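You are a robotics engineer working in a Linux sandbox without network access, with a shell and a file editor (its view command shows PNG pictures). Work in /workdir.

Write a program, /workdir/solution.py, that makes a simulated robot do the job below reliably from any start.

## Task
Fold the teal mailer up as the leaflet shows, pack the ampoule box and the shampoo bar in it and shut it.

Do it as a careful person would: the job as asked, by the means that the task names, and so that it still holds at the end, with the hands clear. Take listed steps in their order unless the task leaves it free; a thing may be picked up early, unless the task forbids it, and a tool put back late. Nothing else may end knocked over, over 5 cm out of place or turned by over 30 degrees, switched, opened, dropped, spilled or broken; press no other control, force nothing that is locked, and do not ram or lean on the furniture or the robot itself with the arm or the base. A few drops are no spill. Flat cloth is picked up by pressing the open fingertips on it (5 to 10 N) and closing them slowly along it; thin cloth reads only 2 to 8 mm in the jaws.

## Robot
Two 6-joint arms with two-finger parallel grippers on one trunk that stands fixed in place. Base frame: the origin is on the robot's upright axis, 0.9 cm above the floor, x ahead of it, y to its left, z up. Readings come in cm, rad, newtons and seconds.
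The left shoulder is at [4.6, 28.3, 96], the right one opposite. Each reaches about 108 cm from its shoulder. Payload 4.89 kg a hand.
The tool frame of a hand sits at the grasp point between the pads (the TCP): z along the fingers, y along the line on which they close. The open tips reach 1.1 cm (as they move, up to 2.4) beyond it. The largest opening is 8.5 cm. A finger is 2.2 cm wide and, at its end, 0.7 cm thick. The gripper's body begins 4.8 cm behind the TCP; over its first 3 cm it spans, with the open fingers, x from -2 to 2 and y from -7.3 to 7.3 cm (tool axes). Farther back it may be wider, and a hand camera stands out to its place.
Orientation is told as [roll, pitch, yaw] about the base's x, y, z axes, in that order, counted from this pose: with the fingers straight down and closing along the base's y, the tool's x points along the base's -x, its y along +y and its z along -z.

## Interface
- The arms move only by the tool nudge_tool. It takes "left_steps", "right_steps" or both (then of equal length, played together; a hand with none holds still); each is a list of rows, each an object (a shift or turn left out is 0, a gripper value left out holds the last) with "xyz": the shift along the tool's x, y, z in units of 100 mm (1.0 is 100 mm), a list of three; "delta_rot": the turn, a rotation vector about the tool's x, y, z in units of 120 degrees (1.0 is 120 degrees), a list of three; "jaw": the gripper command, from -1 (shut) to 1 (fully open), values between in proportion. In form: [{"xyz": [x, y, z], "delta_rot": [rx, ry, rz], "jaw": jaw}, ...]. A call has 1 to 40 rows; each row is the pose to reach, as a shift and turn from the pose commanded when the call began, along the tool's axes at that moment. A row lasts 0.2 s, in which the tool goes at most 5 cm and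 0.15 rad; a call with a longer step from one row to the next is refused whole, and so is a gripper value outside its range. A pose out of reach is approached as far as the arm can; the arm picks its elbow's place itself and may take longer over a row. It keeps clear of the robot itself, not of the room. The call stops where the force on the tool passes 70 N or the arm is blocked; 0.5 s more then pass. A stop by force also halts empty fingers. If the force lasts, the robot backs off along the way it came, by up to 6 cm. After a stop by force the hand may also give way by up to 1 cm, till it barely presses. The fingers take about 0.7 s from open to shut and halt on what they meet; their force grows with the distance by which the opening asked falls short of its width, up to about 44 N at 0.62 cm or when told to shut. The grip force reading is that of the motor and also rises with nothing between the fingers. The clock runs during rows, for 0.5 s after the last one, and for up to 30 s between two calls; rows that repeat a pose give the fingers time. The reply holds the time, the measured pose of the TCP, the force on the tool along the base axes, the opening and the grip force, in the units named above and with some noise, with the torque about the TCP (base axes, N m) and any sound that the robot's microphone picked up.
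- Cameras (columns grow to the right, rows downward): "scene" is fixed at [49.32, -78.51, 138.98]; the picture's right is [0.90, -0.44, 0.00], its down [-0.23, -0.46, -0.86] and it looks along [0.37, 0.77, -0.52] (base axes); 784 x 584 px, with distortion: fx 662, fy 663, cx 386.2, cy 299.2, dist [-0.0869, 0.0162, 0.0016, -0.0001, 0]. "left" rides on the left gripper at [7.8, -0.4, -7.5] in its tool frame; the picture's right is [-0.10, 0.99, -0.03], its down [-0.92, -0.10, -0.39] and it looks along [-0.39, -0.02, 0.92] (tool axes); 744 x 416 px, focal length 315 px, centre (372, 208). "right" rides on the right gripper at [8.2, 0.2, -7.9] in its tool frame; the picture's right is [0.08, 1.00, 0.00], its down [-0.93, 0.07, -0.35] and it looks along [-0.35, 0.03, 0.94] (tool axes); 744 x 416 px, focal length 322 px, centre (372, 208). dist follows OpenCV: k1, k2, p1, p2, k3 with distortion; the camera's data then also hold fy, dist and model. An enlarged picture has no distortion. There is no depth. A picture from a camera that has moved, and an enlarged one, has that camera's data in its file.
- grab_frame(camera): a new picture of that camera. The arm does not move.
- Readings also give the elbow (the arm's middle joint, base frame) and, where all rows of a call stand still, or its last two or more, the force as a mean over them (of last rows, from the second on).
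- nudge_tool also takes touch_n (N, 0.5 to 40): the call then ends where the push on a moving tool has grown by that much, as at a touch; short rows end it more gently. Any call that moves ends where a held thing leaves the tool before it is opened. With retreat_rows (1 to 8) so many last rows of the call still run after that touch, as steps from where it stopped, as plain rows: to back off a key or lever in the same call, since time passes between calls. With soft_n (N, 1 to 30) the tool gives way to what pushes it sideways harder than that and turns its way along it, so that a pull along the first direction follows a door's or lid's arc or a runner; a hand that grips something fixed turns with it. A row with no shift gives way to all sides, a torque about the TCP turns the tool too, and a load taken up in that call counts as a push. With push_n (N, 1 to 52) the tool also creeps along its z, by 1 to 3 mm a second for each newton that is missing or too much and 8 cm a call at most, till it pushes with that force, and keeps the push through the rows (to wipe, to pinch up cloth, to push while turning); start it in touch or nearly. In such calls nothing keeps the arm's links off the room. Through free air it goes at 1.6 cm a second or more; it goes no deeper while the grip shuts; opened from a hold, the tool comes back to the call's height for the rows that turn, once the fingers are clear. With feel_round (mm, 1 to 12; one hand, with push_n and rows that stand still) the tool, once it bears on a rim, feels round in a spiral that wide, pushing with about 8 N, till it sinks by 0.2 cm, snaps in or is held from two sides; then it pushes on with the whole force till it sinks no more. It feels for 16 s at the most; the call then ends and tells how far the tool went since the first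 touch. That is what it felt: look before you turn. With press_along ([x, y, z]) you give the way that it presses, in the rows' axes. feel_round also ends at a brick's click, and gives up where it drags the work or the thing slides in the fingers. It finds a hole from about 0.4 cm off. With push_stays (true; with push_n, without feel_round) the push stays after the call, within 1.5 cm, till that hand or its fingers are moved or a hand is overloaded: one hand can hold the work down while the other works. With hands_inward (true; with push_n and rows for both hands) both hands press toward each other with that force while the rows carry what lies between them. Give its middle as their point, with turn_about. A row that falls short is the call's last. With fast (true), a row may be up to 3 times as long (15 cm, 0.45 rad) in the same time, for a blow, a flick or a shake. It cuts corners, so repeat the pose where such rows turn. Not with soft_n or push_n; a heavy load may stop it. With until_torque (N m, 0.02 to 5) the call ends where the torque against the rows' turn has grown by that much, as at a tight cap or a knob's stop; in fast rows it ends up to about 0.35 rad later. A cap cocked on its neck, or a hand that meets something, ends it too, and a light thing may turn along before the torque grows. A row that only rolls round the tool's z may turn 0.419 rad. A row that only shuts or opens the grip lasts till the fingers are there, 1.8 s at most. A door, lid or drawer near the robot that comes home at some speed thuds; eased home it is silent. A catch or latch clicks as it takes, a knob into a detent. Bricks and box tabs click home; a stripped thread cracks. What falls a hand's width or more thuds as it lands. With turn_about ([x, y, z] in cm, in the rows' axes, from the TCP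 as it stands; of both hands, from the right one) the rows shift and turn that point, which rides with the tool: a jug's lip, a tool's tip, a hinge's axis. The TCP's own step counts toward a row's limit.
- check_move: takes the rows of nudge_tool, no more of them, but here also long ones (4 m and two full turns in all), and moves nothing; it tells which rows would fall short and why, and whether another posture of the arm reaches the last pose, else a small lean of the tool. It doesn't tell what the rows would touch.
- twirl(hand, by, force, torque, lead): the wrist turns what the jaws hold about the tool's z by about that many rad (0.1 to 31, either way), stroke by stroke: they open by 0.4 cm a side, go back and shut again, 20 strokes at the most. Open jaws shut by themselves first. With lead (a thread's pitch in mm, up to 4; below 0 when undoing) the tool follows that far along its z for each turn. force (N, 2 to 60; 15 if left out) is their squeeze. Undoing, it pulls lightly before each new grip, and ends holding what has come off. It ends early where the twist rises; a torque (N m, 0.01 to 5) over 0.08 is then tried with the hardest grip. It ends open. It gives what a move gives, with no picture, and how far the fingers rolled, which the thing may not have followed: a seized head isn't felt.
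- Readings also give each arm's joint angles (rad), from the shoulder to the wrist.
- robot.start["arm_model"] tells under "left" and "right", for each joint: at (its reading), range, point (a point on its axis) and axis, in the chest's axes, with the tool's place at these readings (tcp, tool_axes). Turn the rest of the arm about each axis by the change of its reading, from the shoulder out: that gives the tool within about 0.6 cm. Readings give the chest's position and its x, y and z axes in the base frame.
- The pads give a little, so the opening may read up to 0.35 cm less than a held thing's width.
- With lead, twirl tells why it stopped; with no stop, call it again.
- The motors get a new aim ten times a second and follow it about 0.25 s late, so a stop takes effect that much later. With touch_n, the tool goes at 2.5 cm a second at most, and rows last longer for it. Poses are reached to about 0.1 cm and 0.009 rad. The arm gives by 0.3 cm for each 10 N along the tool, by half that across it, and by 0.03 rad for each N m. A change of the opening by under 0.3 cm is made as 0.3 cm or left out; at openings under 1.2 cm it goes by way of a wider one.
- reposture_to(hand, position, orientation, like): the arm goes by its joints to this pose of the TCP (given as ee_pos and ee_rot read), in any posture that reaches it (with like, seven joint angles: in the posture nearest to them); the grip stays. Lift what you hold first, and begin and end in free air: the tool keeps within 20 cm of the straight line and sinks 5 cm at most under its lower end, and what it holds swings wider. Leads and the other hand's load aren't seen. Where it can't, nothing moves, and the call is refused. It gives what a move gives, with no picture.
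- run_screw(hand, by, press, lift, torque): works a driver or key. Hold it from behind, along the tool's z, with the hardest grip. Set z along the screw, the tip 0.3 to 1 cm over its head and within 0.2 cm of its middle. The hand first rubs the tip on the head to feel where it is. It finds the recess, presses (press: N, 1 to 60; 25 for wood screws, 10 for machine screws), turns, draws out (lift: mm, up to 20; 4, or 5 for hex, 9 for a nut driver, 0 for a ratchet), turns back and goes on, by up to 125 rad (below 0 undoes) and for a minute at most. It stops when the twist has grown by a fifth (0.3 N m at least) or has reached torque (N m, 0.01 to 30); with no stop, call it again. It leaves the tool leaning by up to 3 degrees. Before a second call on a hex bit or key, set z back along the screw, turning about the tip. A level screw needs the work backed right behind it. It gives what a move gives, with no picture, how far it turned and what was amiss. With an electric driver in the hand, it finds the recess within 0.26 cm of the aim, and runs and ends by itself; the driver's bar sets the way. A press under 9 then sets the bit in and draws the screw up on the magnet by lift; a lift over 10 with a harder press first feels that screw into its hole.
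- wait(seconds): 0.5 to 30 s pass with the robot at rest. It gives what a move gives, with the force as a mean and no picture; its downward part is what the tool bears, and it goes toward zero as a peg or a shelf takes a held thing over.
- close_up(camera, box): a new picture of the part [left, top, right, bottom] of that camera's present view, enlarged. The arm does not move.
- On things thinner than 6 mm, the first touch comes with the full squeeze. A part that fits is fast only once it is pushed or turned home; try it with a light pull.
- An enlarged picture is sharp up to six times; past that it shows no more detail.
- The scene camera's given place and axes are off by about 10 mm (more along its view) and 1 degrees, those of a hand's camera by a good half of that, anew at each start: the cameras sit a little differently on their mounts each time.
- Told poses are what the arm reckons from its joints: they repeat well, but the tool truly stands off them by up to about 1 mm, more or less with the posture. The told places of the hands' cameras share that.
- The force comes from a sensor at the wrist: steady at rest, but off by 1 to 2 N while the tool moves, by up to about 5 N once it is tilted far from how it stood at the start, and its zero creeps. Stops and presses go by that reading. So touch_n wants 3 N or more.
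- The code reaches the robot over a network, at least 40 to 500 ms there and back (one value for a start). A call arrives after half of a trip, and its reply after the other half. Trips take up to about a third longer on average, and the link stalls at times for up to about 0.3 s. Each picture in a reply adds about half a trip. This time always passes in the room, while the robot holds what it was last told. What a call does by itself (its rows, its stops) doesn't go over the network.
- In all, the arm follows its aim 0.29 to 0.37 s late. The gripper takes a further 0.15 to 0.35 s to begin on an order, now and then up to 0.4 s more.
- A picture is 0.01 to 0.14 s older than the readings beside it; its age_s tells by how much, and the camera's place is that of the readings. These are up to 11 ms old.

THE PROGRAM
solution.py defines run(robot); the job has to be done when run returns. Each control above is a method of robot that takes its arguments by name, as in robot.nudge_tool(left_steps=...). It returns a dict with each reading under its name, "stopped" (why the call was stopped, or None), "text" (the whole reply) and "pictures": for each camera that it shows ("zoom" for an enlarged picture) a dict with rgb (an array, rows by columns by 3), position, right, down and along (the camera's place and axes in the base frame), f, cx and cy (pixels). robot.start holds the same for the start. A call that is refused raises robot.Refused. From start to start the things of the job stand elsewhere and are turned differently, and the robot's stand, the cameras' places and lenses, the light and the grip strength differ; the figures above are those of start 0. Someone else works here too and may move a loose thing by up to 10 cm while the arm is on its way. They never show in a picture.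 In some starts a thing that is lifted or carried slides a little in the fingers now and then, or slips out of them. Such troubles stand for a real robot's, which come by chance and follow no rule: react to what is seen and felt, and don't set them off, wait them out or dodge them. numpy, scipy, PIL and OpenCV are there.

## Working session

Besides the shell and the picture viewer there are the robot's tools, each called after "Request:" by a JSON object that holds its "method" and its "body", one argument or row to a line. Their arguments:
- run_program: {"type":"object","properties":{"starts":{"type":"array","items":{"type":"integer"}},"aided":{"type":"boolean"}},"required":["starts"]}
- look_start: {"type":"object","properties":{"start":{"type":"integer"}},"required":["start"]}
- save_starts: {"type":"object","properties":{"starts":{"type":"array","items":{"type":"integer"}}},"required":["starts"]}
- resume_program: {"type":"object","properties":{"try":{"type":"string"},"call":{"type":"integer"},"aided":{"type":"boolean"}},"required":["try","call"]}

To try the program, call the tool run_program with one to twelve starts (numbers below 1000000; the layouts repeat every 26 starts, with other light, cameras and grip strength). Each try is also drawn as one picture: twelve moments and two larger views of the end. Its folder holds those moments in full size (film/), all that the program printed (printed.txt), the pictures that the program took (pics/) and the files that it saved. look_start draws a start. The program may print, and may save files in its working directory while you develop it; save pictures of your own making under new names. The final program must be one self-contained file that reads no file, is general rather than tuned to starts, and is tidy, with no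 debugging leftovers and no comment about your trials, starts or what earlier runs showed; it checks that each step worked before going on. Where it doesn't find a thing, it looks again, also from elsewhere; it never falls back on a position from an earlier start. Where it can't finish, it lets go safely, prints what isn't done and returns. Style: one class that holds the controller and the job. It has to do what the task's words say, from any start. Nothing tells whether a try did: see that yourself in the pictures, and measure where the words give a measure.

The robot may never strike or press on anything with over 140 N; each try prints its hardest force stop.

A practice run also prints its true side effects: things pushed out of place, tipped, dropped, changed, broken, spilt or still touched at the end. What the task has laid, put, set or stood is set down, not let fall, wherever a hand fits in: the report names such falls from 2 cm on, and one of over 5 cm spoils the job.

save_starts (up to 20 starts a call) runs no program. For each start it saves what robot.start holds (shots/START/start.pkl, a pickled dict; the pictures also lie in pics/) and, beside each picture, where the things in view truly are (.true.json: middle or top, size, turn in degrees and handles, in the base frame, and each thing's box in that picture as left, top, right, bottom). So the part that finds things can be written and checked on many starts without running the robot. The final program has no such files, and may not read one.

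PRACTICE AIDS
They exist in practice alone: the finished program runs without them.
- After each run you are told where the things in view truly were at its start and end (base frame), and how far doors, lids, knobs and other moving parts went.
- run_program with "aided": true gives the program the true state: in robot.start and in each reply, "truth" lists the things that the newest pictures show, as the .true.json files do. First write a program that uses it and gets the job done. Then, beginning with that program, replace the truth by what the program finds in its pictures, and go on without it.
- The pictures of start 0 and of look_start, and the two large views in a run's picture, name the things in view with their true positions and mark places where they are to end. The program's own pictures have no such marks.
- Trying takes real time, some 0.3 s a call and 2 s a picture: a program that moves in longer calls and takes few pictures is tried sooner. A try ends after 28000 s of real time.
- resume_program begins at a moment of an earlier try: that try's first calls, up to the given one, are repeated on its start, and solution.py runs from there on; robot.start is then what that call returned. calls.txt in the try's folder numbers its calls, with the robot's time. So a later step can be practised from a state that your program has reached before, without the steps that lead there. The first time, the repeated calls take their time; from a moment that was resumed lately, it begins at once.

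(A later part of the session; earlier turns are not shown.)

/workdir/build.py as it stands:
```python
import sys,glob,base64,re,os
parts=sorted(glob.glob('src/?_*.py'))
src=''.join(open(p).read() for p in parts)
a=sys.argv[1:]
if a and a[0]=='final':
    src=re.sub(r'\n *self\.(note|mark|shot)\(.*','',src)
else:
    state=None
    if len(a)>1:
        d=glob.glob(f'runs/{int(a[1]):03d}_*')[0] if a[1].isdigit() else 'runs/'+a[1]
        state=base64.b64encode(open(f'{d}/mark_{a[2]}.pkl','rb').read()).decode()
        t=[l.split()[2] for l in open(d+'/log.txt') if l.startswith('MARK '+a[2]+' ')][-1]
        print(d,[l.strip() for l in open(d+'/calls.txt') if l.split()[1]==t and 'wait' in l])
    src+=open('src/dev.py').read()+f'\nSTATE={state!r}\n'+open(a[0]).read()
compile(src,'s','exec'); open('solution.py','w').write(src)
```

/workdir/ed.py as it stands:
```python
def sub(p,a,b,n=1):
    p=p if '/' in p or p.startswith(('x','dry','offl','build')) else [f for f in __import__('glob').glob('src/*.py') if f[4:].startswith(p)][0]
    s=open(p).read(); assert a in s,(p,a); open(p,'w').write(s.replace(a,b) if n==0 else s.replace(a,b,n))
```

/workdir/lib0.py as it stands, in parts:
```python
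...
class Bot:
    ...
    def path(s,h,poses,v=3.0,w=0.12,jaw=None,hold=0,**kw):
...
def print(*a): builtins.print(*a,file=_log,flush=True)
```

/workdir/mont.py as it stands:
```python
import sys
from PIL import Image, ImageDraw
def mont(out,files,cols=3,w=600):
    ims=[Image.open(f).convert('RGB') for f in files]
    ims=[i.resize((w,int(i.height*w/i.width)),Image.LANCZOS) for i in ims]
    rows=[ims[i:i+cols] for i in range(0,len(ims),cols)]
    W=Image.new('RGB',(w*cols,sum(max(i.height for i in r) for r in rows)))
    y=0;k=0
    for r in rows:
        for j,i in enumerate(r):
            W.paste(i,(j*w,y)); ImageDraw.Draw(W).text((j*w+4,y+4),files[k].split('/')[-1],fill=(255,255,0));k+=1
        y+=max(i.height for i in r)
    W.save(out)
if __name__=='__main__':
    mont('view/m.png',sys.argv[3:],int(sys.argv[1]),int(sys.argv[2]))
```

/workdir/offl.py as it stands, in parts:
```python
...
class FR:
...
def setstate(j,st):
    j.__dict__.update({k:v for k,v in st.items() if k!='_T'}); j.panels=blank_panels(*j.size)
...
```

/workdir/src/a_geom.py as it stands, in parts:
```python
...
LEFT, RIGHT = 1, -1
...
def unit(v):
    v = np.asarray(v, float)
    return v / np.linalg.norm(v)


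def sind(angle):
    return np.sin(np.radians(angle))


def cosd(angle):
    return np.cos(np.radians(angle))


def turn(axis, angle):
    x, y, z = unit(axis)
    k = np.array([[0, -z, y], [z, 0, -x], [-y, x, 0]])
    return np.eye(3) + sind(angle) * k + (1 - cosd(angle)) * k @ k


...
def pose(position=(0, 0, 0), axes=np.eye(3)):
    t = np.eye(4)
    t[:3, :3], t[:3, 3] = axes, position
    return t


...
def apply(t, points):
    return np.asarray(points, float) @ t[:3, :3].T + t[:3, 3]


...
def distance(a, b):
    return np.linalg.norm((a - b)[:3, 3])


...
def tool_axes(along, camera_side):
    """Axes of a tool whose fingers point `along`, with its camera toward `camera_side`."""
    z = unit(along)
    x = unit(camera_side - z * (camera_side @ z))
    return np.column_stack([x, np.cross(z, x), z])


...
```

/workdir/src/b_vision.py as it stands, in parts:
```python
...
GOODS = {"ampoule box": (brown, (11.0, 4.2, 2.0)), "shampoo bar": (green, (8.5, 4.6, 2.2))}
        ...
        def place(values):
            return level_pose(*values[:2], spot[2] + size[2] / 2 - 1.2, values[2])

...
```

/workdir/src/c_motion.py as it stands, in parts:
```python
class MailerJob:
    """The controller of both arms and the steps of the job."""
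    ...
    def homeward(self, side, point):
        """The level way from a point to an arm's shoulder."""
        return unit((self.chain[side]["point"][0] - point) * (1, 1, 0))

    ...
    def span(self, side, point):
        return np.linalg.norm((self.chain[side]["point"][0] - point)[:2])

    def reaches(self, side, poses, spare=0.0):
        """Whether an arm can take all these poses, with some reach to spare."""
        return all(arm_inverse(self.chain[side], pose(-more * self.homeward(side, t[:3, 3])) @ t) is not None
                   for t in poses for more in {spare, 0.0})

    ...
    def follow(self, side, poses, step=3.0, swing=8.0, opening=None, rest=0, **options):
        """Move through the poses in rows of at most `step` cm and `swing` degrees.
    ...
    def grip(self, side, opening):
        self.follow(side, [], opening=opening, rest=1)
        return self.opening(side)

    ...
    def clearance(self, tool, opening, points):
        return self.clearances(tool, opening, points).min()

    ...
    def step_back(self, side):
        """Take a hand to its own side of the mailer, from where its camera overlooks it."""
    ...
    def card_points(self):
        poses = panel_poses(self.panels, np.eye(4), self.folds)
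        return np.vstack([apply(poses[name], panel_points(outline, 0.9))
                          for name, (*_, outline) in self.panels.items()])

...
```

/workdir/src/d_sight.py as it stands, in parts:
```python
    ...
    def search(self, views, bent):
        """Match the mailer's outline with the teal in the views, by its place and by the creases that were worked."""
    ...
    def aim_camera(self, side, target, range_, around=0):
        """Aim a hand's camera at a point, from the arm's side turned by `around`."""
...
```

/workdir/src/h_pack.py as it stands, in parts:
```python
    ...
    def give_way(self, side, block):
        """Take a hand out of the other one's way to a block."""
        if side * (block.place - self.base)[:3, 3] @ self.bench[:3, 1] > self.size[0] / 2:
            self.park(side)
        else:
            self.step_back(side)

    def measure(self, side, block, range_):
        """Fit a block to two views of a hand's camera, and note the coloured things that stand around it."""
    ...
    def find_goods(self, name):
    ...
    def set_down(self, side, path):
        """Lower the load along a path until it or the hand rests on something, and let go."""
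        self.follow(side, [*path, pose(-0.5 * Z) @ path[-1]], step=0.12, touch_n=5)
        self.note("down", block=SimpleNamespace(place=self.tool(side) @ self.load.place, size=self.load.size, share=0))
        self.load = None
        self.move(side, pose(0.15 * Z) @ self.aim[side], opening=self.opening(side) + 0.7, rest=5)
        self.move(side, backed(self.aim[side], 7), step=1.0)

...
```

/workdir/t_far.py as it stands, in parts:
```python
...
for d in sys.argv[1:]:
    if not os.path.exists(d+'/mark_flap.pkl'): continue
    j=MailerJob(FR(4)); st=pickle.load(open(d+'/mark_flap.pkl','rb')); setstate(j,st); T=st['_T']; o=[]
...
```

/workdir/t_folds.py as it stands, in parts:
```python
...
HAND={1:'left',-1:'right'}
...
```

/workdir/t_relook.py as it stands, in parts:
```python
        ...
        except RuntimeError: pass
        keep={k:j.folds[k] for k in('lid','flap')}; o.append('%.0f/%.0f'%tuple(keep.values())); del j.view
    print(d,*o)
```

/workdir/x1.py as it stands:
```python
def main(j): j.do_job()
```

```bash
cd /workdir && ls runs/070_start111/pics/*zoom.png | xargs -n1 basename | tr '\n' ' '; cd runs/070_start111/pics; F=$(ls *zoom.png | sed -n '3,4p;7,8p' | sed 's#^#runs/070_start111/pics/#'); cd /workdir; python3 mont.py 2 600 $F; sed -n '/^def brown/,$p' src/b_vision.py | head -c 9000; sed -n '187,210p' src/d_sight.py
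```

```text
508_zoom.png 509_zoom.png 515_zoom.png 518_zoom.png 524_zoom.png 526_zoom.png 529_zoom.png 532_zoom.png 538_zoom.png 540_zoom.png 543_zoom.png 546_zoom.png 552_zoom.png 554_zoom.png 557_zoom.png 560_zoom.png 566_zoom.png 568_zoom.png 571_zoom.png 574_zoom.png 580_zoom.png 582_zoom.png 585_zoom.png 588_zoom.png 594_zoom.png 596_zoom.png 599_zoom.png 602_zoom.png 608_zoom.png 610_zoom.png 613_zoom.png 616_zoom.png def brown(tint):
    return np.minimum(-1.8 * tint[..., 1] - 0.45, 1.6 - 5 * np.abs(tint[..., 0] + 0.12))


GOODS = {"ampoule box": (brown, (11.0, 4.2, 2.0)), "shampoo bar": (green, (8.5, 4.6, 2.2))}


def bare_wood(view):
    """Where a view shows the bench; white paper has much the same tint, but is brighter."""
    alike = (np.abs(cv2.blur(view.tint, (3, 3))) < (0.06, 0.09)).all(axis=-1) & (view.hidden == 0)
    bright = view.rgb.sum(axis=-1)
    usual = np.median(bright[alike]) if alike.any() else 0
    return np.float32(cv2.medianBlur(np.uint8(alike & (bright < 1.3 * usual)), 5))


def told_frame(picture):
    return pose(picture["position"], np.column_stack([picture[key] for key in ("right", "down", "along")]))


def project(view, points):
    local = (points - view.frame[:3, 3]) @ view.frame[:3, :3]
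    depth = np.maximum(local[..., 2], 0.5)
    x, y = local[..., 0] / depth, local[..., 1] / depth
    if view.lens is not None:
        k1, k2, p1, p2, k3 = view.lens
        r2 = np.minimum(x * x + y * y, 1.5)
        gain = 1 + r2 * (k1 + r2 * (k2 + r2 * k3)) + 2 * (p1 * y + p2 * x)
        x, y = x * gain + p2 * r2, y * gain + p1 * r2
    return np.stack([x, y], axis=-1) * view.focal + view.centre


def on_level(view, pixel, level):
    """The point at this height that a pixel shows."""
    flat = (np.asarray(pixel, float) - view.centre) / view.focal
    if view.lens is not None:
        flat = cv2.undistortPoints(flat.reshape(1, 1, 2), np.eye(3), np.array(view.lens, float)).ravel()
    ray = view.frame[:3, :3] @ (*flat, 1)
    return view.frame[:3, 3] + ray * (level - view.frame[2, 3]) / min(ray[2], -0.01)


def sample(image, pixels, outside=0.0):
    pixels = np.clip(pixels, -9, 9999).astype(np.float32)
    values = cv2.remap(image, pixels.reshape(len(pixels), -1, 2), None, cv2.INTER_LINEAR, borderValue=(outside,) * 4)
    return values.reshape(pixels.shape[:-1] + image.shape[2:])


def paint(image, pixels, rim=0):
    """Fill the hull of the pixels, and so many more around it."""
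    hull = cv2.convexHull(np.int32(np.round(pixels)))
    cv2.fillConvexPoly(image, hull, 1)
    cv2.polylines(image, [hull], True, 1, 2 * rim + 1)


def ahead_of(view, polygon):
    """The part of a polygon that lies before the camera."""
    depth = (polygon - view.frame[:3, 3]) @ view.frame[:3, 2] - 1
    if (depth > 0).all():
        return polygon
    kept = []
    for p, q, a, b in zip(polygon, np.roll(polygon, -1, axis=0), depth, np.roll(depth, -1)):
        kept += [p] * int(a > 0) + ([p + (q - p) * a / (a - b)] if a * b < 0 else [])
    return np.array(kept)


def silhouette(view, polygons):
    covered = np.zeros(view.votes.shape, np.uint8)
    for polygon in polygons:
        polygon = ahead_of(view, polygon)
        if len(polygon):
            cv2.fillConvexPoly(covered, np.int32(project(view, polygon) * 8), 1, shift=4)
    return covered


def stray(view, polygons):
    """What share of the teal that hangs together with the polygons lies outside of them."""
    covered = cv2.dilate(silhouette(view, polygons), np.ones((7, 7))) > 0
    patches = cv2.connectedComponents(np.uint8(view.votes > 0))[1]
    attached = np.isin(patches, patches[covered]) & (patches > 0)
    return (attached & ~covered).sum() / (attached.sum() + 300)


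def overlap(views, polygons):
    """The sum of the views' votes that the polygons cover."""
    total = 0.0
    for view in views:
        covered = silhouette(view, polygons)
        scale = np.linalg.norm(polygons[0].mean(axis=0) - view.frame[:3, 3]) / view.focal[0]
        total += scale * cv2.mean(view.votes, covered)[0] * cv2.countNonZero(covered)
    return total


def climb(score, start, steps, rounds=3):
    """A local best of a score, by ever shorter steps in each of its arguments."""
    best, value = np.array(start, float), score(start)
    for moves in (np.diag(steps) / 2 ** i for i in range(rounds)):
        better = True
        while better:
            better = False
            for move in np.vstack([moves, -moves]):
                while (tried := score(best + move)) > value:
                    best, value, better = best + move, tried, True
    return best, value


def blobs(mask, count):
    """The middles of the largest patches of a mask."""
    _, _, stats, middles = cv2.connectedComponentsWithStats(mask.astype(np.uint8))
    return [middles[i] for i in 1 + np.argsort(-stats[1:, 4])[:count] if stats[i, 4] > 40]


def edge_normals(view, points, along, outward):
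    pixels = project(view, points)
    run = project(view, points + 0.05 * along) - pixels
    normals = run[:, ::-1] * (1, -1) / (np.linalg.norm(run, axis=1)[:, None] + 1e-9)
    sense = np.sign(((project(view, points + 0.05 * outward) - pixels) * normals).sum(axis=1))
    return pixels, normals * sense[:, None]


def find_edges(view, pixels, normals, colour, reach, sheen=0.0):
    """Search `reach` pixels along the normals for where a colour ends: the pixels, and which were found.

    A `sheen` may make the colour paler by so much.
    """
    span = int(reach.max()) + 5
    offsets = np.arange(-span, span + 1)
    line = pixels[:, None] + offsets[:, None] * normals[:, None]
    rgb, hidden = sample(view.rgb, line), sample(view.hidden, line, 1.0) > 0
    level = np.clip(colour(tint_of(rgb) - view.wood), -0.3 - sheen, 0.3)
    inside, outside = (level[:, :-6] + level[:, 1:-5]) / 2, np.minimum(level[:, 4:-2], level[:, 5:-1])
    usable = (inside > -sheen) & (outside < 0) & ~hidden[:, :-6] & ~hidden[:, 6:]
    strength = usable * (inside - outside) * (1 - (offsets[3:-3] / (reach[:, None] + 2)) ** 2)
    rows, at = np.arange(len(pixels)), strength.argmax(axis=1)
    near = rgb[rows[:, None], at[:, None] + np.arange(7)]
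    contrast = near[:, 0] - near[:, 5]
    share = np.einsum("nkc,nc->nk", near[:, :6] - near[:, 5:6], contrast) / ((contrast ** 2).sum(axis=1) + 1)[:, None]
    offset = offsets[at] - 0.5 + share.clip(0, 1).sum(axis=1)
    return pixels + offset[:, None] * normals, strength[rows, at] > 0.1


def rim_samples(panels, counts):
    """Points along the rims of all panels, flat: their panel's number, place, way along and way out."""
    rows = []
    for number, (*_, outline) in enumerate(panels.values()):
        for p, q, count in zip(outline, np.roll(outline, 1, axis=0), counts[number]):
            along = unit(q - p)
            outward = np.array([along[1], -along[0], 0])
            outward *= np.sign(outward @ (p - outline.mean(axis=0)))
            rows += [(number, p + (i + 0.5) / count * (q - p), along, outward) for i in range(count)]
    return [np.array(column) for column in zip(*rows)]


def rim_counts(panels):
    return [np.int32(np.linalg.norm(outline - np.roll(outline, 1, axis=0), axis=1) / 0.6)
            for *_, outline in panels.values()]


def first_face(panels, poses, eye, targets):
    """For the ray to each target the number of the panel that it meets first; -1 for none or a cut edge."""
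    nearest, met = np.full(len(targets), np.inf), np.full(len(targets), -1)
    for number, (name, (_, _, _, outline)) in enumerate(panels.items()):
        _, middles, _, normals = rim_samples({name: panels[name]}, [[1] * len(outline)])
        creases = [(crease, way) for other, (parent, crease, way, _) in panels.items()
                   if parent and name in (other, parent)]
        covered = [any(abs((middle - crease) @ way) < 0.01 for crease, way in creases) for middle in middles]
        covered += [True, True]
        middles, normals = np.vstack([middles, CARD / 2 * Z, -CARD / 2 * Z]), np.vstack([normals, Z, -Z])
        origin = apply(np.linalg.inv(poses[name]), eye)
        rate = (targets - eye) @ poses[name][:3, :3] @ normals.T + 1e-12
        time = ((middles - origin) * normals).sum(axis=1) / rate
        entries = np.where(rate < 0, time, 0)
        entry = entries.max(axis=1)
        hit = (entry < np.where(rate > 0, time, np.inf).min(axis=1)) & (entry < nearest)
        nearest[hit], met[hit] = entry[hit], np.where(np.array(covered)[entries.argmax(axis=1)], number, -1)[hit]
    return met


def placed(poses, numbers, points, shift=1.0):
    """Flat points, or with no shift directions, each taken along by its own panel."""
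    maps = np.array(list(poses.values()))[numbers]
    return np.einsum("nij,nj->ni", maps[:, :3, :3], points) + shift * maps[:, :3, 3]


def match_card(view, panels, poses, rims, reach):
    """Find the edges of teal that the card should show, up to `reach` cm from where they are expected."""
    eye = view.frame[:3, 3]
    numbers, flat, along, outward = rims
    middle, up = placed(poses, numbers, flat), placed(poses, numbers, 0 * flat + Z, 0)
    facing = ((eye - middle) * up).sum(axis=1) / np.linalg.norm(eye - middle, axis=1)
    faces = np.sign(facing)[:, None] * CARD / 2
    points = middle + faces * up
    pixels, normals = edge_normals(view, points, placed(poses, numbers, along, 0), placed(poses, numbers, outward, 0))
    pixel_size = (points - eye) @ view.frame[:3, 2]    def aim_camera(self, side, target, range_, around=0):
        """Aim a hand's camera at a point, from the arm's side turned by `around`."""
        homeward = self.homeward(side, target)
        for lean in range(0, 60, 10):
            axes = tool_axes(-cosd(lean) * Z - sind(lean) * homeward, turn(Z, around) @ homeward)
            goal = pose(target - axes @ apply(self.rig[side], (0, -0.15 * range_, range_)), axes)
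            if self.reaches(side, [goal], 2) and self.clearance(goal, FULL_OPENING, self.obstacles(side)) > ROOM:
                return self.travel(side, goal, opening=FULL_OPENING)

    def overlook(self, side, around=0):
        """Aim a hand's camera at the whole mailer from above."""
        card = self.card_points()
        self.aim_camera(side, apply(self.base, (card.min(axis=0) + card.max(axis=0)) / 2), 36, around)

    def view_from(self, side, target, range_, around=0):
        self.aim_camera(side, target, range_, around)
        return self.view(HAND[side])

    def park(self, side):
        """Take a hand well to its own side of the mailer."""
        goal = pose((50, side * max(side * self.base[1, 3] + 40, 25), self.base[2, 3] + 24), FINGERS_DOWN)
        if distance(self.aim[side], goal) > 3:
            self.travel(side, goal)
```

View /workdir/view/m.png

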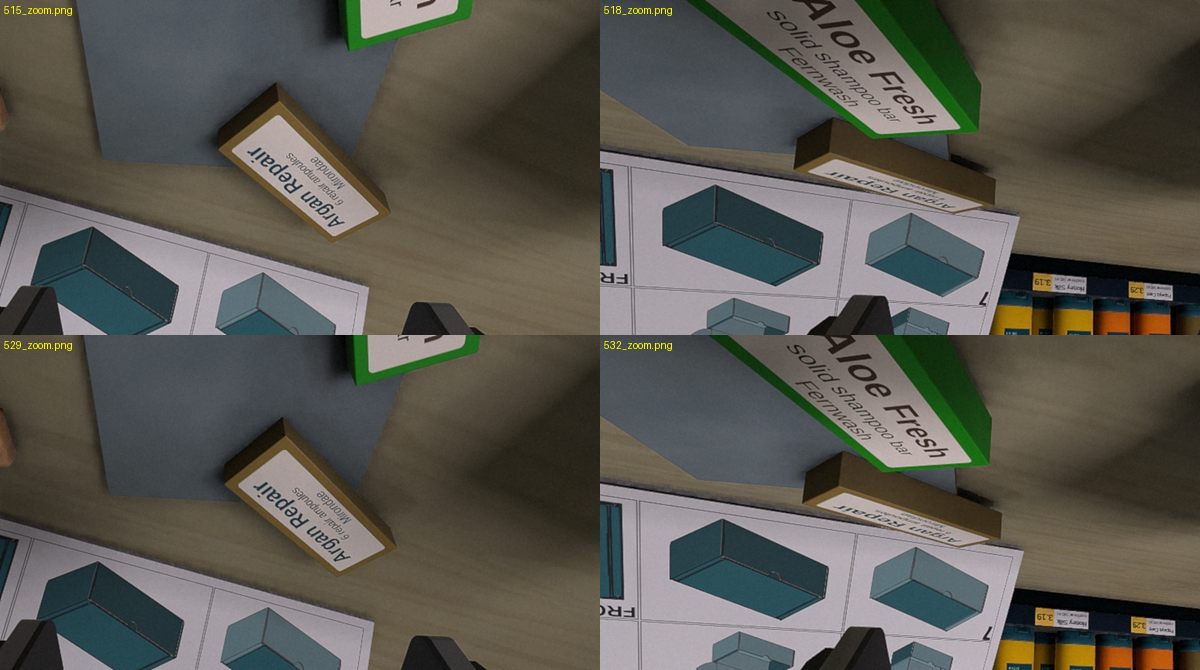

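```bash
cd /workdir && sed -n '/^def block_faces/,/^def block_gap/p' src/a_geom.py | head -20; sed -n '/^def match_block/,$p' src/b_vision.py | head -c 6000; grep -n "^def " src/b_vision.py | tail -8; cat offl.py | head -c 2500; cat t_item.py | head -c 1800
```

```text
def match_block(view, colour, place, size, reach):
    """Find the edges that a block's outline should show, up to `reach` cm from where they are expected."""
    eye, rows = apply(np.linalg.inv(place), view.frame[:3, 3]) / size, []
    for seen, unseen in itertools.permutations((X, Y, Z, -X, -Y, -Z), 2):
        along = np.cross(seen, unseen)
        if along.any() and eye @ seen > 0.5 > eye @ unseen:
            rows += [((seen + unseen) / 2 + share * along, along, unseen)
                     for share in np.linspace(-0.35, 0.35, 3 + int(abs(along @ size)))]
    shares, along, outward = map(np.array, zip(*rows))
    points = apply(place, shares * size)
    pixels, normals = edge_normals(view, points, along @ place[:3, :3].T, outward @ place[:3, :3].T)
    pixel_size = ((points - view.frame[:3, 3]) @ view.frame[:3, 2]).clip(1) / view.focal[0]
    found, good = find_edges(view, pixels, normals, colour, np.minimum(reach / pixel_size, 40), SHEEN)
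    return SimpleNamespace(view=view, shares=shares[good], pixels=found[good], normals=normals[good],
                           pixel_size=pixel_size[good],
                           expected=max((sample(view.hidden, pixels, 1.0) == 0).sum(), 0.6 * len(points)))


def fit_block(views, block, spread, reaches=(1.5, 1, 0.5, 0.3, 0.3)):
    """A block's place and size, each within its spread, by its outline in the views; `share` tells how well it fits."""
    def state(values):
        return pose(values[:3]) @ block.place @ small_pose(np.r_[0, 0, 0, values[3:6]]), block.size + values[6:]

    def misses(values):
        place, size = state(values)
        return np.concatenate([edge_misses(m, apply(place, m.shares * size)) for m in matches])

    values = np.zeros(9)
    for reach in reaches:
        matches = [match_block(view, block.colour, *state(values), reach) for view in views]
        values = settle(misses, values, np.maximum(spread, 0.001), reach / 2.5)
    place, size = state(values)
    share = (np.abs(misses(values)) < 0.13).sum() / sum(m.expected for m in matches)
    return SimpleNamespace(colour=block.colour, place=place, size=size, share=share)


def find_block(view, colour, size, spot):
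    """The block that best fits a patch of its colour, lying flat or on its side."""
    view.votes = np.float32(np.where(colour(view.tint) > 0, 1, -0.05) * (1 - view.hidden))[::2, ::2].copy()
    fits = []
    for size in np.take(size, [(0, 1, 2), (0, 2, 1)]):
        def place(values):
            return level_pose(*values[:2], spot[2] + size[2] / 2 - 1.2, values[2])

        def cover(values):
            return overlap([view], block_faces(place(values), size))

        best, _ = max((climb(cover, (*spot[:2], heading), (2, 2, 16)) for heading in (0, 45, 90, 135)),
                      key=lambda pair: pair[1])
        block = SimpleNamespace(colour=colour, place=place(best), size=size)
        fits.append(fit_block([view], block, np.r_[2, 2, 0.5, 2, 2, 15, 0.025 * size + 0.03]))
    return fits[int(fits[1].share > fits[0].share + 0.1)]


def shows_label(view, block):
    """Whether the middle of a block's top differs from its rim in colour."""
    middle = apply(block.place, np.mgrid[-3:4, -2:3, 5:6].reshape(3, -1).T * block.size / 10)
    return (block.colour(sample(view.tint, project(view, middle))) < 0).mean() > 0.8


def dividing_line(cells, votes):
    """A frame on the line that has the best votes just beyond it, and the worst ones just before it."""
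    def best_at(heading):
        bins = np.int32(2 * cells @ turn(Z, heading) @ X + 200)
        step = np.convolve(np.bincount(bins, votes), np.repeat([1, -1], 16), "same")
        return step.max(), heading, (step.argmax() - 200) / 2

    _, heading, depth = max(map(best_at, np.arange(-45, 45, 0.5)))
    return level_pose(depth / cosd(heading), 0, cells[0, 2], heading)


def hull_points(heights):
    """Points on the outside of a height map, with the mounds levelled that side views make of wide, flat things."""
    def within(mask, core, rim):
        return cv2.dilate(cv2.erode(np.uint8(mask), np.ones((core, core))), np.ones((rim, rim))) > 0

    taken = ~within(~within(heights > 0, 3, 3), 5, 5)
    heights = taken * np.where(within(taken, 7, 17) & ~within(heights > 20, 7, 13), LOW_THINGS, heights)
    levels = np.arange(heights.max() + 1)
    lowest = cv2.erode(heights, np.ones((3, 3)))
    return np.argwhere((lowest[..., None] <= levels) & (levels <= heights[..., None]) & taken[..., None])
248:def block_faces(place, size):
253:def block_gap(place, size, points):
258:def match_block(view, colour, place, size, reach):
276:def fit_block(views, block, spread, reaches=(1.5, 1, 0.5, 0.3, 0.3)):
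294:def find_block(view, colour, size, spot):
312:def shows_label(view, block):
318:def dividing_line(cells, votes):
329:def hull_points(heights):
import numpy as np, pickle, glob
src=''.join(open(p).read() for p in sorted(glob.glob('src/?_*.py')))
src=src.replace("    return joints if inside.all() else None","    global LASTQ; LASTQ=joints\n    return joints if inside.all() else None")
exec(src)
import tools
def hand_gap(t,o,p): return bar_gaps(t,o,p).min(0)
class FR:
    Refused=KeyError
    def __init__(s,n): s.start=tools.start(n)
def job(n):
    j=MailerJob(FR(n)); T=tools.truth(n); m=T['teal mailer']
    j.size=np.array([m['size'][0],m['size'][1],m['size'][1]*.62]); j.panels=blank_panels(*j.size)
    j.base=pose(m['centre'],turn(Z,m['yaw']+90)); return j
def marked(run,name,n=4):
    j=job(n); st=pickle.load(open(glob.glob(f'runs/{run:03d}_*')[0]+f'/mark_{name}.pkl','rb')); st.pop('chain',None)
    j.__dict__.update(st); j.panels=blank_panels(*j.size); return j
def gaps(j,t,opening=0,folds=None,lim=1.0):
    po=panel_poses(j.panels,j.base,{**j.folds,**(folds or {})}); o={}
    for n,p in j.panels.items():
        g=hand_gap(t,opening,apply(po[n],panel_points(p[3],.3))).min()-CARD/2
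        if g<lim: o[n]=round(g,1)
    g=np.mgrid[-25:25:.7,-25:25:.7].reshape(2,-1).T+t[:2,3]; g=np.c_[g,np.full(len(g),j.base[2,3]-CARD/2)]
    g=hand_gap(t,opening,g).min()
    if g<lim: o['table']=round(g,1)
    return {k:float(v) for k,v in o.items()}

def draw(j,views,path='view/m.png',cols=3,w=620):
    ims=[]
    for v in views:
        im=(255*(v.rgb/255)**.7).astype(np.uint8); im[v.hidden>0,0]=110; im=im[...,::-1].copy()
        po=panel_poses(j.panels,j.base,j.folds)
        for n,p in j.panels.items():
            q=ahead_of(v,apply(po[n],p[3]))
            if len(q): cv2.polylines(im,[np.int32(project(v,q)*16)],True,(0,255,255),1,cv2.LINE_AA,4)
        for m in getattr(j,'matches',[]):
            if m.view is v:
                for p in m.pixels: cv2.circle(im,tuple(np.int32(p*16)),20,(0,0,255),-1,cv2.LINE_AA,4)
        ims.append(cv2.resize(im,(w,int(w*im.shape[0]/im.shape[1])),interpolation=cv2.INTER_AREA))
    rows=[]
    for i in range(0,len(ims),cols):
        h=max(m.shape[0] for m in ims[i:i+cols]); r=np.hstack([np.pad(m,((0,h-m.shape[0]),(0,0),(0,0))) for m in ims[i:i+cols]]); rows.append(np.pad(r,((0,0),(0,w*cols-r.shape[1]),(0,0))))
    cv2.imwrite(path,np.vstack(rows))
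def heading(B): return np.degrees(np.arctan2(B[1,0],B[0,0]))

def looks(d):
    out=[]; f=open(d+'/looks.pkl','rb')
    pics=[p for p in sorted(glob.glob(d+'/pics/*.png'),key=lambda p:int(p.split('/')[-1].split('_')[0])) if not from offl import *
import time
for s in range(0,26):
    j=job(s); T=tools.truth(s); v=j.view('scene',j.robot.start['pictures']['scene']); j.learn_wood([v]); o=[]
    for name,(colour,size) in GOODS.items():
        for pixel in blobs((colour(v.tint) > 0) & (v.hidden == 0), 12):
            spot = on_level(v, pixel, j.base[2, 3] + 1.7)
            if min(j.span(a,spot) for a in HAND)<112:
                t=time.time(); b=find_block(v,colour,size,spot); o.append(f"{name[0]} {np.linalg.norm(b.place[:3,3]-T[name]['centre']):.0f}:{b.share:.2f}{'S' if b.size[2]>3 else ''}")
    print(s,*o,'%.1f'%(time.time()-t))
```

```bash
cd /workdir && sed -n '/^def looks/,$p' offl.py | head -c 2500; cat > t_aim.py <<'E'
from offl import *
import sys,os
MailerJob.note=lambda *a,**k:0
for d in sys.argv[1:]:
    if not os.path.exists(d+'/mark_flap.pkl'): continue
    j=MailerJob(FR(4)); st=pickle.load(open(d+'/mark_flap.pkl','rb')); setstate(j,st); T=st['_T']; o=[]
    j.opening=lambda s:8.5
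    def travel(side,goal,opening=None): j.aim[side]=goal; j.moved=1
    j.travel=travel
    for name in GOODS:
        t=T[name]; block=SimpleNamespace(place=pose(t['centre'])); middle=block.place[:3,3]
        side = min(HAND, key=lambda arm: j.span(arm, middle) + 6 * arm)
        r=38 if distance(block.place, j.base) < 18 or side == LEFT else 27
        across = np.cross(Z, j.homeward(side, middle)); j.give_way(-side,block)
        o.append(name[0]+HAND[side][0].upper())
        for way in (-side,side):
            j.moved=0; j.aim_camera(side,middle+7*way*across,r); e=(j.aim[side]@j.rig[side])[:3,3]-middle
            o.append('%.0f/%.0f'%(np.degrees(np.arccos(unit(e)[2])),np.linalg.norm(e)) if j.moved else 'NONE')
    print(d[5:],int(d.split('start')[1])%26,*o)
E
python3 t_aim.py runs/071* runs/068* runs/063* runs/064* 2>&1 | head -40
```

```text
def looks(d):
    out=[]; f=open(d+'/looks.pkl','rb')
    pics=[p for p in sorted(glob.glob(d+'/pics/*.png'),key=lambda p:int(p.split('/')[-1].split('_')[0])) if not p.split('/')[-1].startswith('000_')]
    try:
        while 1: out.append(pickle.load(f))
    except EOFError: pass
    if out and 'zoom' not in out[0]: pics=[p for p in pics if not p.endswith('zoom.png')]
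    for l,p in zip(out,pics): l['path']=p
    return out
def rundir(r): return glob.glob(f'runs/{r:03d}_*')[0] if isinstance(r,int) else 'runs/'+r
def setstate(j,st):
    j.__dict__.update({k:v for k,v in st.items() if k!='_T'}); j.panels=blank_panels(*j.size)
def replay(d,mark=None):
    d=rundir(d); j=MailerJob(FR(4))
    if mark: st=pickle.load(open(d+f'/mark_{mark}.pkl','rb')); setstate(j,st); j.T=st['_T']
    return j,looks(d)
def asview(j,l):
    j.reading=l['reading']; return j.view(l['camera'],{**l['picture'],'rgb':tools.loadpic(l['path'])['rgb']})
class Got(Exception): pass
def needs_of(j,step,*a):
    def f(needs,inside=(),outside=()): raise Got(needs,inside,outside)
    j.arrange=f
    try: step(*a,0)
    except Got as g: return g.args
    finally: del j.arrange
071_start111 7 aR 42/27 72/28 sR 32/28 35/28
068_start103 25 aR 52/28 51/27 sR 34/28 32/28
068_start78 0 aR 26/28 24/28 sR 26/28 23/28
068_start79 1 aR 21/28 23/28 sR 21/28 22/28
068_start80 2 aR 40/28 37/27 sR 31/28 28/27
068_start81 3 aR 19/28 21/28 sR 19/28 21/28
068_start82 4 aR 30/28 33/28 sR 21/28 25/28
068_start83 5 aR 39/28 39/28 sR 22/28 21/28
068_start85 7 aR 44/27 65/28 sR 25/28 29/28
068_start88 10 aR 43/28 53/28 sR 25/28 26/28
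068_start96 18 aR 42/28 42/28 sR 33/28 33/28
063_start58 6 aR 20/28 17/28 sR 20/28 17/28
063_start59 7 aR 47/28 47/28 sR 28/28 29/28
063_start60 8 aR 23/28 22/28 sR 23/28 22/28
063_start61 9 aR 22/28 25/28 sR 22/28 25/28
063_start62 10 aR 48/28 68/28 sR 30/28 30/28
063_start63 11 aR 21/28 19/28 sR 21/28 18/28
063_start64 12 aR 29/28 30/28 sR 21/28 22/28
063_start65 13 aR 26/28 28/28 sR 18/28 20/28
063_start66 14 aR 23/28 25/28 sR 23/28 25/28
063_start67 15 aR 26/28 25/28 sR 19/28 17/28
064_start68 16 aR 23/28 27/28 sR 23/28 26/28
064_start69 17 aR 30/28 28/28 sR 23/28 19/28
064_start71 19 aR 19/28 21/28 sR 19/28 21/28
064_start72 20 aR 34/28 34/28 sR 18/28 18/28
064_start73 21 aR 22/28 23/28 sR 22/28 23/28
064_start74 22 aR 37/28 34/27 sR 21/28 17/28
064_start75 23 aR 38/28 36/28 sR 22/28 18/28
064_start76 24 aR 16/28 22/29 sR 16/28 21/29
064_start77 25 aR 53/28 52/28 sR 34/28 33/28
```

```bash
cd /workdir && grep -H "measured" runs/0{63,64,68,71}_*/log.txt | python3 -c "
import sys,re
n=0
for l in sys.stdin:
    m=re.search(r'sh([\d.]+) \[(.*?)\].*true\[(.*?)\] off\[(.*?)\] yaw(\S+) tilt(\d+)\((\d+)\) inbox\[(.*?)\]',l)
    if not m: continue
    n+=1
    sh=float(m[1]); off=list(map(float,m[4].split())); ib=list(map(float,m[8].split()))
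    if sh<.8 or max(map(abs,off))>.45 or abs(int(m[6])-int(m[7]))>4: print(l.split('/')[1],sh,m[2],off,m[5],m[6],m[7],ib)
print(n)
" | head -40
```

```text
063_start59 0.59 9.81 4.12 1.98 [0.62, 0.14, 0.12] -0.5 0 1 [10.8, -11.0, 0.7]
064_start72 0.78 9.67 4.61 2.03 [46.73, 27.97, -0.63] 47.6 0 2 [5.4, -37.2, 1.6]
064_start72 0.75 9.66 4.58 2.04 [46.43, 28.42, 0.5] 46.9 0 1 [5.3, -37.2, 1.6]
064_start72 0.78 9.7  4.61 2.04 [46.82, 27.86, -0.45] 47.7 0 2 [5.3, -37.2, 1.6]
064_start72 0.78 9.65 4.61 2.04 [46.69, 27.93, -0.2] 47.5 0 2 [5.2, -37.2, 1.6]
064_start72 0.78 9.69 4.6  2.04 [46.94, 27.67, -0.55] 48.0 0 2 [5.3, -37.2, 1.6]
064_start72 0.78 9.66 4.58 2.04 [47.07, 27.4, -0.73] 48.3 0 3 [5.3, -37.2, 1.6]
064_start72 0.74 9.68 4.58 2.04 [46.45, 28.45, 0.35] 46.9 0 1 [5.3, -37.2, 1.6]
064_start72 0.78 9.65 4.58 2.04 [46.68, 27.98, -0.13] 47.4 0 2 [5.3, -37.2, 1.6]
068_start96 0.01 11.35  1.99  4.15 [-1.01, -9.29, -1.91] -87.5 0 0 [-3.0, -19.6, 0.8]
071_start111 0.65 11.    4.42  1.88 [-0.44, 0.58, 0.62] 0.2 0 16 [22.3, -10.8, 1.5]
135
```

```bash
cd /workdir && cat > t_aim2.py <<'E'
from offl import *
import sys,os
MailerJob.note=lambda *a,**k:0
for d in sys.argv[1:]:
    j=MailerJob(FR(4)); st=pickle.load(open(d+'/mark_flap.pkl','rb')); setstate(j,st); T=st['_T']
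    j.opening=lambda s:8.5
    def travel(side,goal,opening=None): j.aim[side]=goal
    j.travel=travel
    middle=np.array(T['ampoule box']['centre']); side=-1; across = np.cross(Z, j.homeward(side, middle)); j.step_back(1)
    print(d,middle,j.base[:3,3].round())
    for way in (7,0,-7):
      target=middle+way*across; homeward = j.homeward(side, target)
      for range_ in (27,33,39):
        o=[]
        for lean in range(10, 60, 10):
            axes = tool_axes(-cosd(lean) * Z - sind(lean) * homeward, homeward)
            goal = pose(target - axes @ apply(j.rig[side], (0, -0.15 * range_, range_)), axes)
            o.append('%d:%s %.1f/%.1f'%(lean,'ok' if j.reaches(side,[goal],2) else '--',j.clearance(goal,8.5,j.clutter),j.clearance(goal,8.5,apply(j.base,j.card_points()))))
        print(way,range_,*o,sep=' | ')
E
python3 t_aim2.py runs/071* runs/063_start62 runs/068_start103; grep -n "^ROOM\|^ATTEMPTS\|^LOW_THINGS" src/*.py
```

```text
runs/071_start111 [96.6  6.4 79.2] [78. 22. 78.]
7 | 27 | 10:-- 9.0/8.3 | 20:ok 9.0/7.7 | 30:ok 9.0/7.8 | 40:ok 9.0/9.0 | 50:ok 6.7/8.9
7 | 33 | 10:-- 9.0/9.0 | 20:ok 9.0/9.0 | 30:ok 9.0/9.0 | 40:ok 9.0/9.0 | 50:ok 8.7/9.0
7 | 39 | 10:-- 9.0/9.0 | 20:ok 9.0/9.0 | 30:ok 9.0/9.0 | 40:ok 9.0/9.0 | 50:ok 9.0/9.0
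0 | 27 | 10:-- 9.0/2.3 | 20:ok 9.0/1.9 | 30:ok 9.0/3.3 | 40:ok 9.0/4.8 | 50:ok 6.7/6.1
0 | 33 | 10:-- 9.0/4.9 | 20:ok 9.0/4.9 | 30:ok 9.0/6.9 | 40:ok 9.0/8.4 | 50:ok 8.8/9.0
0 | 39 | 10:-- 9.0/8.9 | 20:ok 9.0/9.0 | 30:ok 9.0/9.0 | 40:ok 9.0/9.0 | 50:ok 9.0/9.0
-7 | 27 | 10:-- 9.0/-0.3 | 20:ok 9.0/-0.3 | 30:ok 9.0/-0.2 | 40:ok 9.0/0.9 | 50:ok 6.7/2.1
-7 | 33 | 10:-- 9.0/1.5 | 20:ok 9.0/2.7 | 30:ok 9.0/3.8 | 40:ok 9.0/5.4 | 50:ok 8.9/7.2
-7 | 39 | 10:-- 9.0/7.3 | 20:ok 9.0/8.2 | 30:ok 9.0/9.0 | 40:ok 9.0/9.0 | 50:ok 9.0/9.0
runs/063_start62 [96.1 12.4 79.1] [77. 27. 78.]
7 | 27 | 10:-- 6.5/9.0 | 20:-- 9.0/9.0 | 30:ok 9.0/9.0 | 40:ok 9.0/9.0 | 50:ok 9.0/9.0
7 | 33 | 10:-- 9.0/9.0 | 20:-- 9.0/9.0 | 30:ok 9.0/9.0 | 40:ok 9.0/9.0 | 50:ok 9.0/9.0
7 | 39 | 10:-- 9.0/9.0 | 20:ok 9.0/9.0 | 30:ok 9.0/9.0 | 40:ok 9.0/9.0 | 50:ok 9.0/9.0
0 | 27 | 10:-- 7.7/5.8 | 20:-- 9.0/4.4 | 30:ok 9.0/4.2 | 40:ok 9.0/5.2 | 50:ok 9.0/6.8
0 | 33 | 10:-- 9.0/8.3 | 20:-- 9.0/7.4 | 30:ok 9.0/7.6 | 40:ok 9.0/9.0 | 50:ok 9.0/9.0
0 | 39 | 10:-- 9.0/9.0 | 20:ok 9.0/9.0 | 30:ok 9.0/9.0 | 40:ok 9.0/9.0 | 50:ok 9.0/9.0
-7 | 27 | 10:-- 9.0/2.2 | 20:-- 9.0/0.7 | 30:ok 9.0/0.2 | 40:ok 9.0/0.9 | 50:ok 9.0/2.6
-7 | 33 | 10:-- 9.0/4.5 | 20:-- 9.0/3.5 | 30:ok 9.0/4.3 | 40:ok 9.0/5.8 | 50:ok 9.0/7.3
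-7 | 39 | 10:-- 9.0/9.0 | 20:ok 9.0/9.0 | 30:ok 9.0/9.0 | 40:ok 9.0/9.0 | 50:ok 9.0/9.0
runs/068_start103 [93.5 13.4 80.6] [76. 31. 79.]
7 | 27 | 10:-- 9.0/9.0 | 20:-- 9.0/9.0 | 30:ok 9.0/9.0 | 40:ok 9.0/9.0 | 50:ok 7.4/9.0
7 | 33 | 10:-- 9.0/9.0 | 20:ok 9.0/9.0 | 30:ok 9.0/9.0 | 40:ok 9.0/9.0 | 50:ok 9.0/9.0
7 | 39 | 10:-- 9.0/9.0 | 20:ok 9.0/9.0 | 30:ok 9.0/9.0 | 40:ok 9.0/9.0 | 50:ok 9.0/9.0
0 | 27 | 10:-- 9.0/6.0 | 20:-- 9.0/6.7 | 30:ok 9.0/8.3 | 40:ok 9.0/9.0 | 50:ok 7.4/9.0
0 | 33 | 10:-- 9.0/9.0 | 20:ok 9.0/9.0 | 30:ok 9.0/9.0 | 40:ok 9.0/9.0 | 50:ok 9.0/9.0
0 | 39 | 10:-- 9.0/9.0 | 20:ok 9.0/9.0 | 30:ok 9.0/9.0 | 40:ok 9.0/9.0 | 50:ok 9.0/9.0
-7 | 27 | 10:-- 9.0/0.5 | 20:-- 9.0/2.6 | 30:ok 9.0/4.1 | 40:ok 9.0/5.8 | 50:ok 7.4/7.4
-7 | 33 | 10:-- 9.0/5.0 | 20:ok 9.0/6.8 | 30:ok 9.0/8.8 | 40:ok 9.0/9.0 | 50:ok 9.0/9.0
-7 | 39 | 10:-- 9.0/9.0 | 20:ok 9.0/9.0 | 30:ok 9.0/9.0 | 40:ok 9.0/9.0 | 50:ok 9.0/9.0
src/a_geom.py:27:ROOM = 2.0
src/a_geom.py:29:LOW_THINGS = 3
src/a_geom.py:31:ATTEMPTS = 8
```

```bash
cd /workdir && for d in runs/0{63,64,68,71}_*; do grep -E "gripped| down " $d/log.txt | python3 -c "
import sys,re
o=[]
for l in sys.stdin:
    if 'gripped' in l: g=l.split()[4]
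    else:
        m=re.search(r'tilt(\d+)\((\d+)\) inbox\[(.*?)\] (\S*)',l); o.append(f'g{g} t{m[1]}/{m[2]} z{m[3].split()[2]} {m[4]}')
print('$d'[9:],' | '.join(o))
"; done
```

```text
start58 g17 t7/10 z1.9  | g17 t0/0 z3.4 
start59 g12 t1/0 z0.7  | g13 t3/10 z1.3  | g13 t0/0 z2.9 
start60 g11 t6/9 z1.7  | g12 t0/0 z3.3 
start61 g12 t4/10 z1.6  | g15 t0/0 z3.3 
start62 g11 t3/30 z1.4  | g11 t0/0 z3.2 
start63 g17 t9/10 z1.8  | g17 t0/0 z3.1 
start64 g14 t9/10 z2.1  | g19 t0/0 z3.2 
start65 g16 t0/10 z1.2  | g14 t0/1 z3.4 
start66 g18 t8/9 z1.9  | g19 t1/0 z3.3 
start67 g12 t0/10 z1.2  | g13 t0/0 z3.2 
start68 g12 t1/10 z1.3  | g10 t0/0 z3.2 
start69 g12 t3/10 z1.4  | g10 t0/0 z3.3 
start70 
start71 g11 t10/10 z2.2  | g18 t4/0 z3.5 
start72 
start73 g20 t6/10 z1.7  | g21 t0/0 z3.3 
start74 g11 t0/10 z1.1  | g11 t0/0 z3.1 
start75 g17 t0/10 z1.1  | g17 t0/0 z3. 
start76 g15 t0/10 z1.2  | g12 t0/0 z3.3 
start77 g10 t0/10 z1.1  | g10 t1/0 z3.4 
start103 g15 t0/10 z1.2  | g14 t0/0 z3.5 
start78 g12 t9/10 z2.  | g20 t1/0 z3.1 
start79 g17 t0/9 z1.2  | g14 t0/0 z3.3 
start80 g14 t5/25 z1.6  | g14 t0/0 z3.2 
start81 g20 t0/9 z1.  | g16 t0/0 z3.1 
start82 g13 t3/10 z1.4  | g13 t1/0 z3.3 
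start83 g16 t8/19 z1.9  | g16 t0/0 z3.3 
start85 g18 t0/0 z0.8  | g18 t9/10 z1.9  | g18 t0/0 z3.1 
start88 g17 t3/30 z1.4  | g17 t0/0 z3.2 
start96 g23 t7/9 z1.8  | g20 t5/5 z3.6 
start111 g18 t31/35 z3.7  | g14 t0/0 z3. 
```

```bash
cd /workdir && python3 - <<'E'
from ed import sub
sub('d_','''        """Aim a hand's camera at a point, from the arm's side turned by `around`."""
        homeward = self.homeward(side, target)
        for lean in range(0, 60, 10):
            axes = tool_axes(-cosd(lean) * Z - sind(lean) * homeward, turn(Z, around) @ homeward)
            goal = pose(target - axes @ apply(self.rig[side], (0, -0.15 * range_, range_)), axes)
''','''        """Aim a hand's camera at a point, from the arm's side turned by `around`; rather from farther than flatly."""
        homeward = self.homeward(side, target)
        for lean, more in sorted(itertools.product(range(0, 60, 10), (0, 6, 12)), key=lambda p: p[0] + 2.5 * p[1]):
            axes = tool_axes(-cosd(lean) * Z - sind(lean) * homeward, turn(Z, around) @ homeward)
            goal = pose(target - axes @ apply(self.rig[side], (range_ + more) * (Z - 0.15 * Y)), axes)
''')
sub('h_','''    def find_goods(self, name):''','''    def find_goods(self, name, attempt):''')
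sub('h_','''            block = self.measure(side, block, 38 if near_mailer or side == LEFT else 27)''','''            block = self.measure(side, block, (38 if near_mailer or side == LEFT else 27) + 3 * attempt)''')
sub('h_','''        block = self.find_goods(name)''','''        block = self.find_goods(name, attempt)''')
sub('h_','''    def set_down(self, side, path):
        """Lower the load along a path until it or the hand rests on something, and let go."""
        self.follow(side, [*path, pose(-0.5 * Z) @ path[-1]], step=0.12, touch_n=5)''','''    def set_down(self, side, path, force=5):
        """Lower the load along a path until it or the hand rests on something with this force, and let go."""
        self.follow(side, [*path, pose(-0.5 * Z) @ path[-1]], step=0.12, touch_n=force)''')
sub('h_','''        self.set_down(side, self.base @ np.array(path[3:]))''','''        self.set_down(side, self.base @ np.array(path[3:]), 11 if grip.lean else 5)''')
sub('h_','''        side = min(HAND, key=lambda arm: self.span(arm, middle))
        homeward, across = self.homeward(side, middle), unit(block.place[:3, 1] * (1, 1, 0))
        way = across * np.sign(across @ homeward)
        for lean, roll in itertools.product(range(0, 50, 5), (0, 90, -90)):
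''','''        across = unit(block.place[:3, 1] * (1, 1, 0))
        for lean, side, roll in itertools.product(range(0, 50, 5), HAND, (0, 90, -90)):
            homeward = self.homeward(side, middle)
            way = across * np.sign(across @ homeward)
''')
E
python3 t_aim.py runs/071* runs/068_start{103,85,88,96,80} runs/063_start62; python3 build.py x1.py 071_start111 flap
```

```text
071_start111 7 aR 42/27 43/34 sR 32/28 35/28
068_start103 25 aR 52/28 51/27 sR 34/28 32/28
068_start85 7 aR 44/27 45/34 sR 25/28 29/28
068_start88 10 aR 43/28 53/28 sR 25/28 26/28
068_start96 18 aR 42/28 42/28 sR 33/28 33/28
068_start80 2 aR 40/28 37/27 sR 31/28 28/27
063_start62 10 aR 48/28 48/34 sR 30/28 30/28
runs/071_start111 ['469 888.1 s wait']
```

Request:
{"method": "resume_program", "body": {
  "try": "071_start111",
  "call": 469,
  "aided": true
}}

```text
start 111: the program ran to its end; ended at 1348 s after 276 calls; force stops 0; side effects: order bar was dropped, not set down; shampoo bar was let fall 13 cm into its place; picture: runs/072_start111/film.png
truly, at the start (base frame, cm): teal mailer middle [79.1, 30.5, 77.6], turned -61.0 degrees; ampoule box middle [96.6, 6.4, 79.2], turned -110.0 degrees; teal mailer inside top [79.5, 30.7, 77.8], turned -61.0 degrees; shampoo bar middle [84.7, 2.0, 79.3], turned 42.0 degrees; teal mailer left front ear middle [65.6, 36.4, 77.6], turned to -0.0 degrees (shut 90.0, open 0.0); teal mailer left inner wall middle [69.0, 48.8, 77.6], turned to 0.0 degrees (shut 90.0, open 0.0); teal mailer left wall top middle [70.8, 45.4, 77.6], turned to 0.0 degrees (shut 90.0, open 0.0); kit board middle [90.1, -1.6, 77.9], turned -68.0 degrees; teal mailer left outer wall middle [72.7, 42.0, 77.6], turned to -0.0 degrees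 (shut 90.0, open 0.0); teal mailer front wall middle [71.2, 26.1, 77.6], turned to 0.0 degrees (shut 90.0, open 0.0); teal mailer right front ear middle [77.0, 15.8, 77.6], turned to -0.0 degrees (shut 90.0, open 0.0); rubber stamp middle [101.3, -14.0, 81.4], turned -70.0 degrees; teal mailer left back ear middle [81.2, 45.1, 77.6], turned to 0.0 degrees (shut 90.0, open 0.0); teal mailer right inner wall middle [89.3, 12.2, 77.6], turned to 0.0 degrees (shut 90.0, open 0.0)
truly, at the end (base frame, cm): teal mailer middle [78.9, -28.3, 77.6], turned -86.0 degrees; ampoule box middle [79.0, -27.9, 78.7], turned -87.0 degrees; shampoo bar middle [74.7, -28.8, 80.1], turned 94.0 degrees; teal mailer left wall top middle [78.2, -19.0, 84.7], turned to 93.1 degrees (shut 90.0, open 0.0); teal mailer right wall top middle [79.6, -37.7, 84.7], turned to 93.4 degrees (shut 90.0, open 0.0); teal mailer left lid wing middle [84.6, -19.7, 90.7], turned to 97.2 degrees (shut 90.0, open 0.0); teal mailer right lid wing middle [85.8, -36.1, 90.7], turned to 96.7 degrees (shut 90.0, open 0.0); teal mailer left outer wall middle [78.2, -18.7, 81.2], turned to 89.6 degrees (shut 90.0, open 0.0); teal mailer right outer wall middle [79.6, -38.0, 81.2], turned to 89.6 degrees (shut 90.0, open 0.0); teal mailer left front ear middle [75.1, -19.3, 81.0], turned to 89.5 degrees (shut 90.0, open 0.0); teal mailer right front ear middle [76.5, -37.9, 81.0], turned to 89.5 degrees (shut 90.0, open 0.0); teal mailer left inner wall middle [78.2, -19.4, 81.2], turned to 86.3 degrees (shut 90.0, open 0.0); teal mailer right inner wall middle [79.5, -37.3, 81.2], turned to 86.0 degrees (shut 90.0, open 0.0); teal mailer left back ear middle [81.3, -18.8, 81.1], turned to 89.5 degrees (shut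 90.0, open 0.0); teal mailer right back ear middle [82.7, -37.4, 81.1], turned to 89.5 degrees (shut 90.0, open 0.0); kit board middle [90.1, -1.6, 77.9], turned -68.0 degrees
truly, parts that move: teal mailer left front ear turns from 90 (shut) to 0 (open) degrees: -0 at the start, -23.5 to 158 on the way, 89.5 at the end; teal mailer left inner wall turns from 90 (shut) to 0 (open) degrees: 0 at the start, 0 to 116.2 on the way, 86.3 at the end; teal mailer left wall top turns from 90 (shut) to 0 (open) degrees: 0 at the start, 0 to 94.8 on the way, 93.1 at the end; teal mailer left outer wall turns from 90 (shut) to 0 (open) degrees: -0 at the start, -0.1 to 90.4 on the way, 89.6 at the end; teal mailer front wall turns from 90 (shut) to 0 (open) degrees: 0 at the start, 0 to 145 on the way, 89.7 at the end; teal mailer right front ear turns from 90 (shut) to 0 (open) degrees: -0 at the start, -23.5 to 155 on the way, 89.5 at the end; teal mailer left back ear turns from 90 (shut) to 0 (open) degrees: 0 at the start, -18.3 to 156 on the way, 89.5 at the end; teal mailer right inner wall turns from 90 (shut) to 0 (open) degrees: 0 at the start, 0 to 113.8 on the way, 86 at the end
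Trying to pack the shampoo bar: the mailer can't be made out
Trying to shut the lid: there is no free place on the bench to work on the mailer
Trying to shut the lid: there is no free place on the bench to work on the mailer
Trying to shut the lid: there is no free place on the bench to work on the mailer
Trying to shut the lid: the mailer can't be made out
Trying to shut the lid: there is no free place on the bench to work on the mailer
Trying to shut the lid: there is no free place on the bench to work on the mailer
Trying to shut the lid: there is no free place on the bench to work on the mailer
Trying to shut the lid: there is no free place on the bench to work on the mailer
Not done: shut the lid
```

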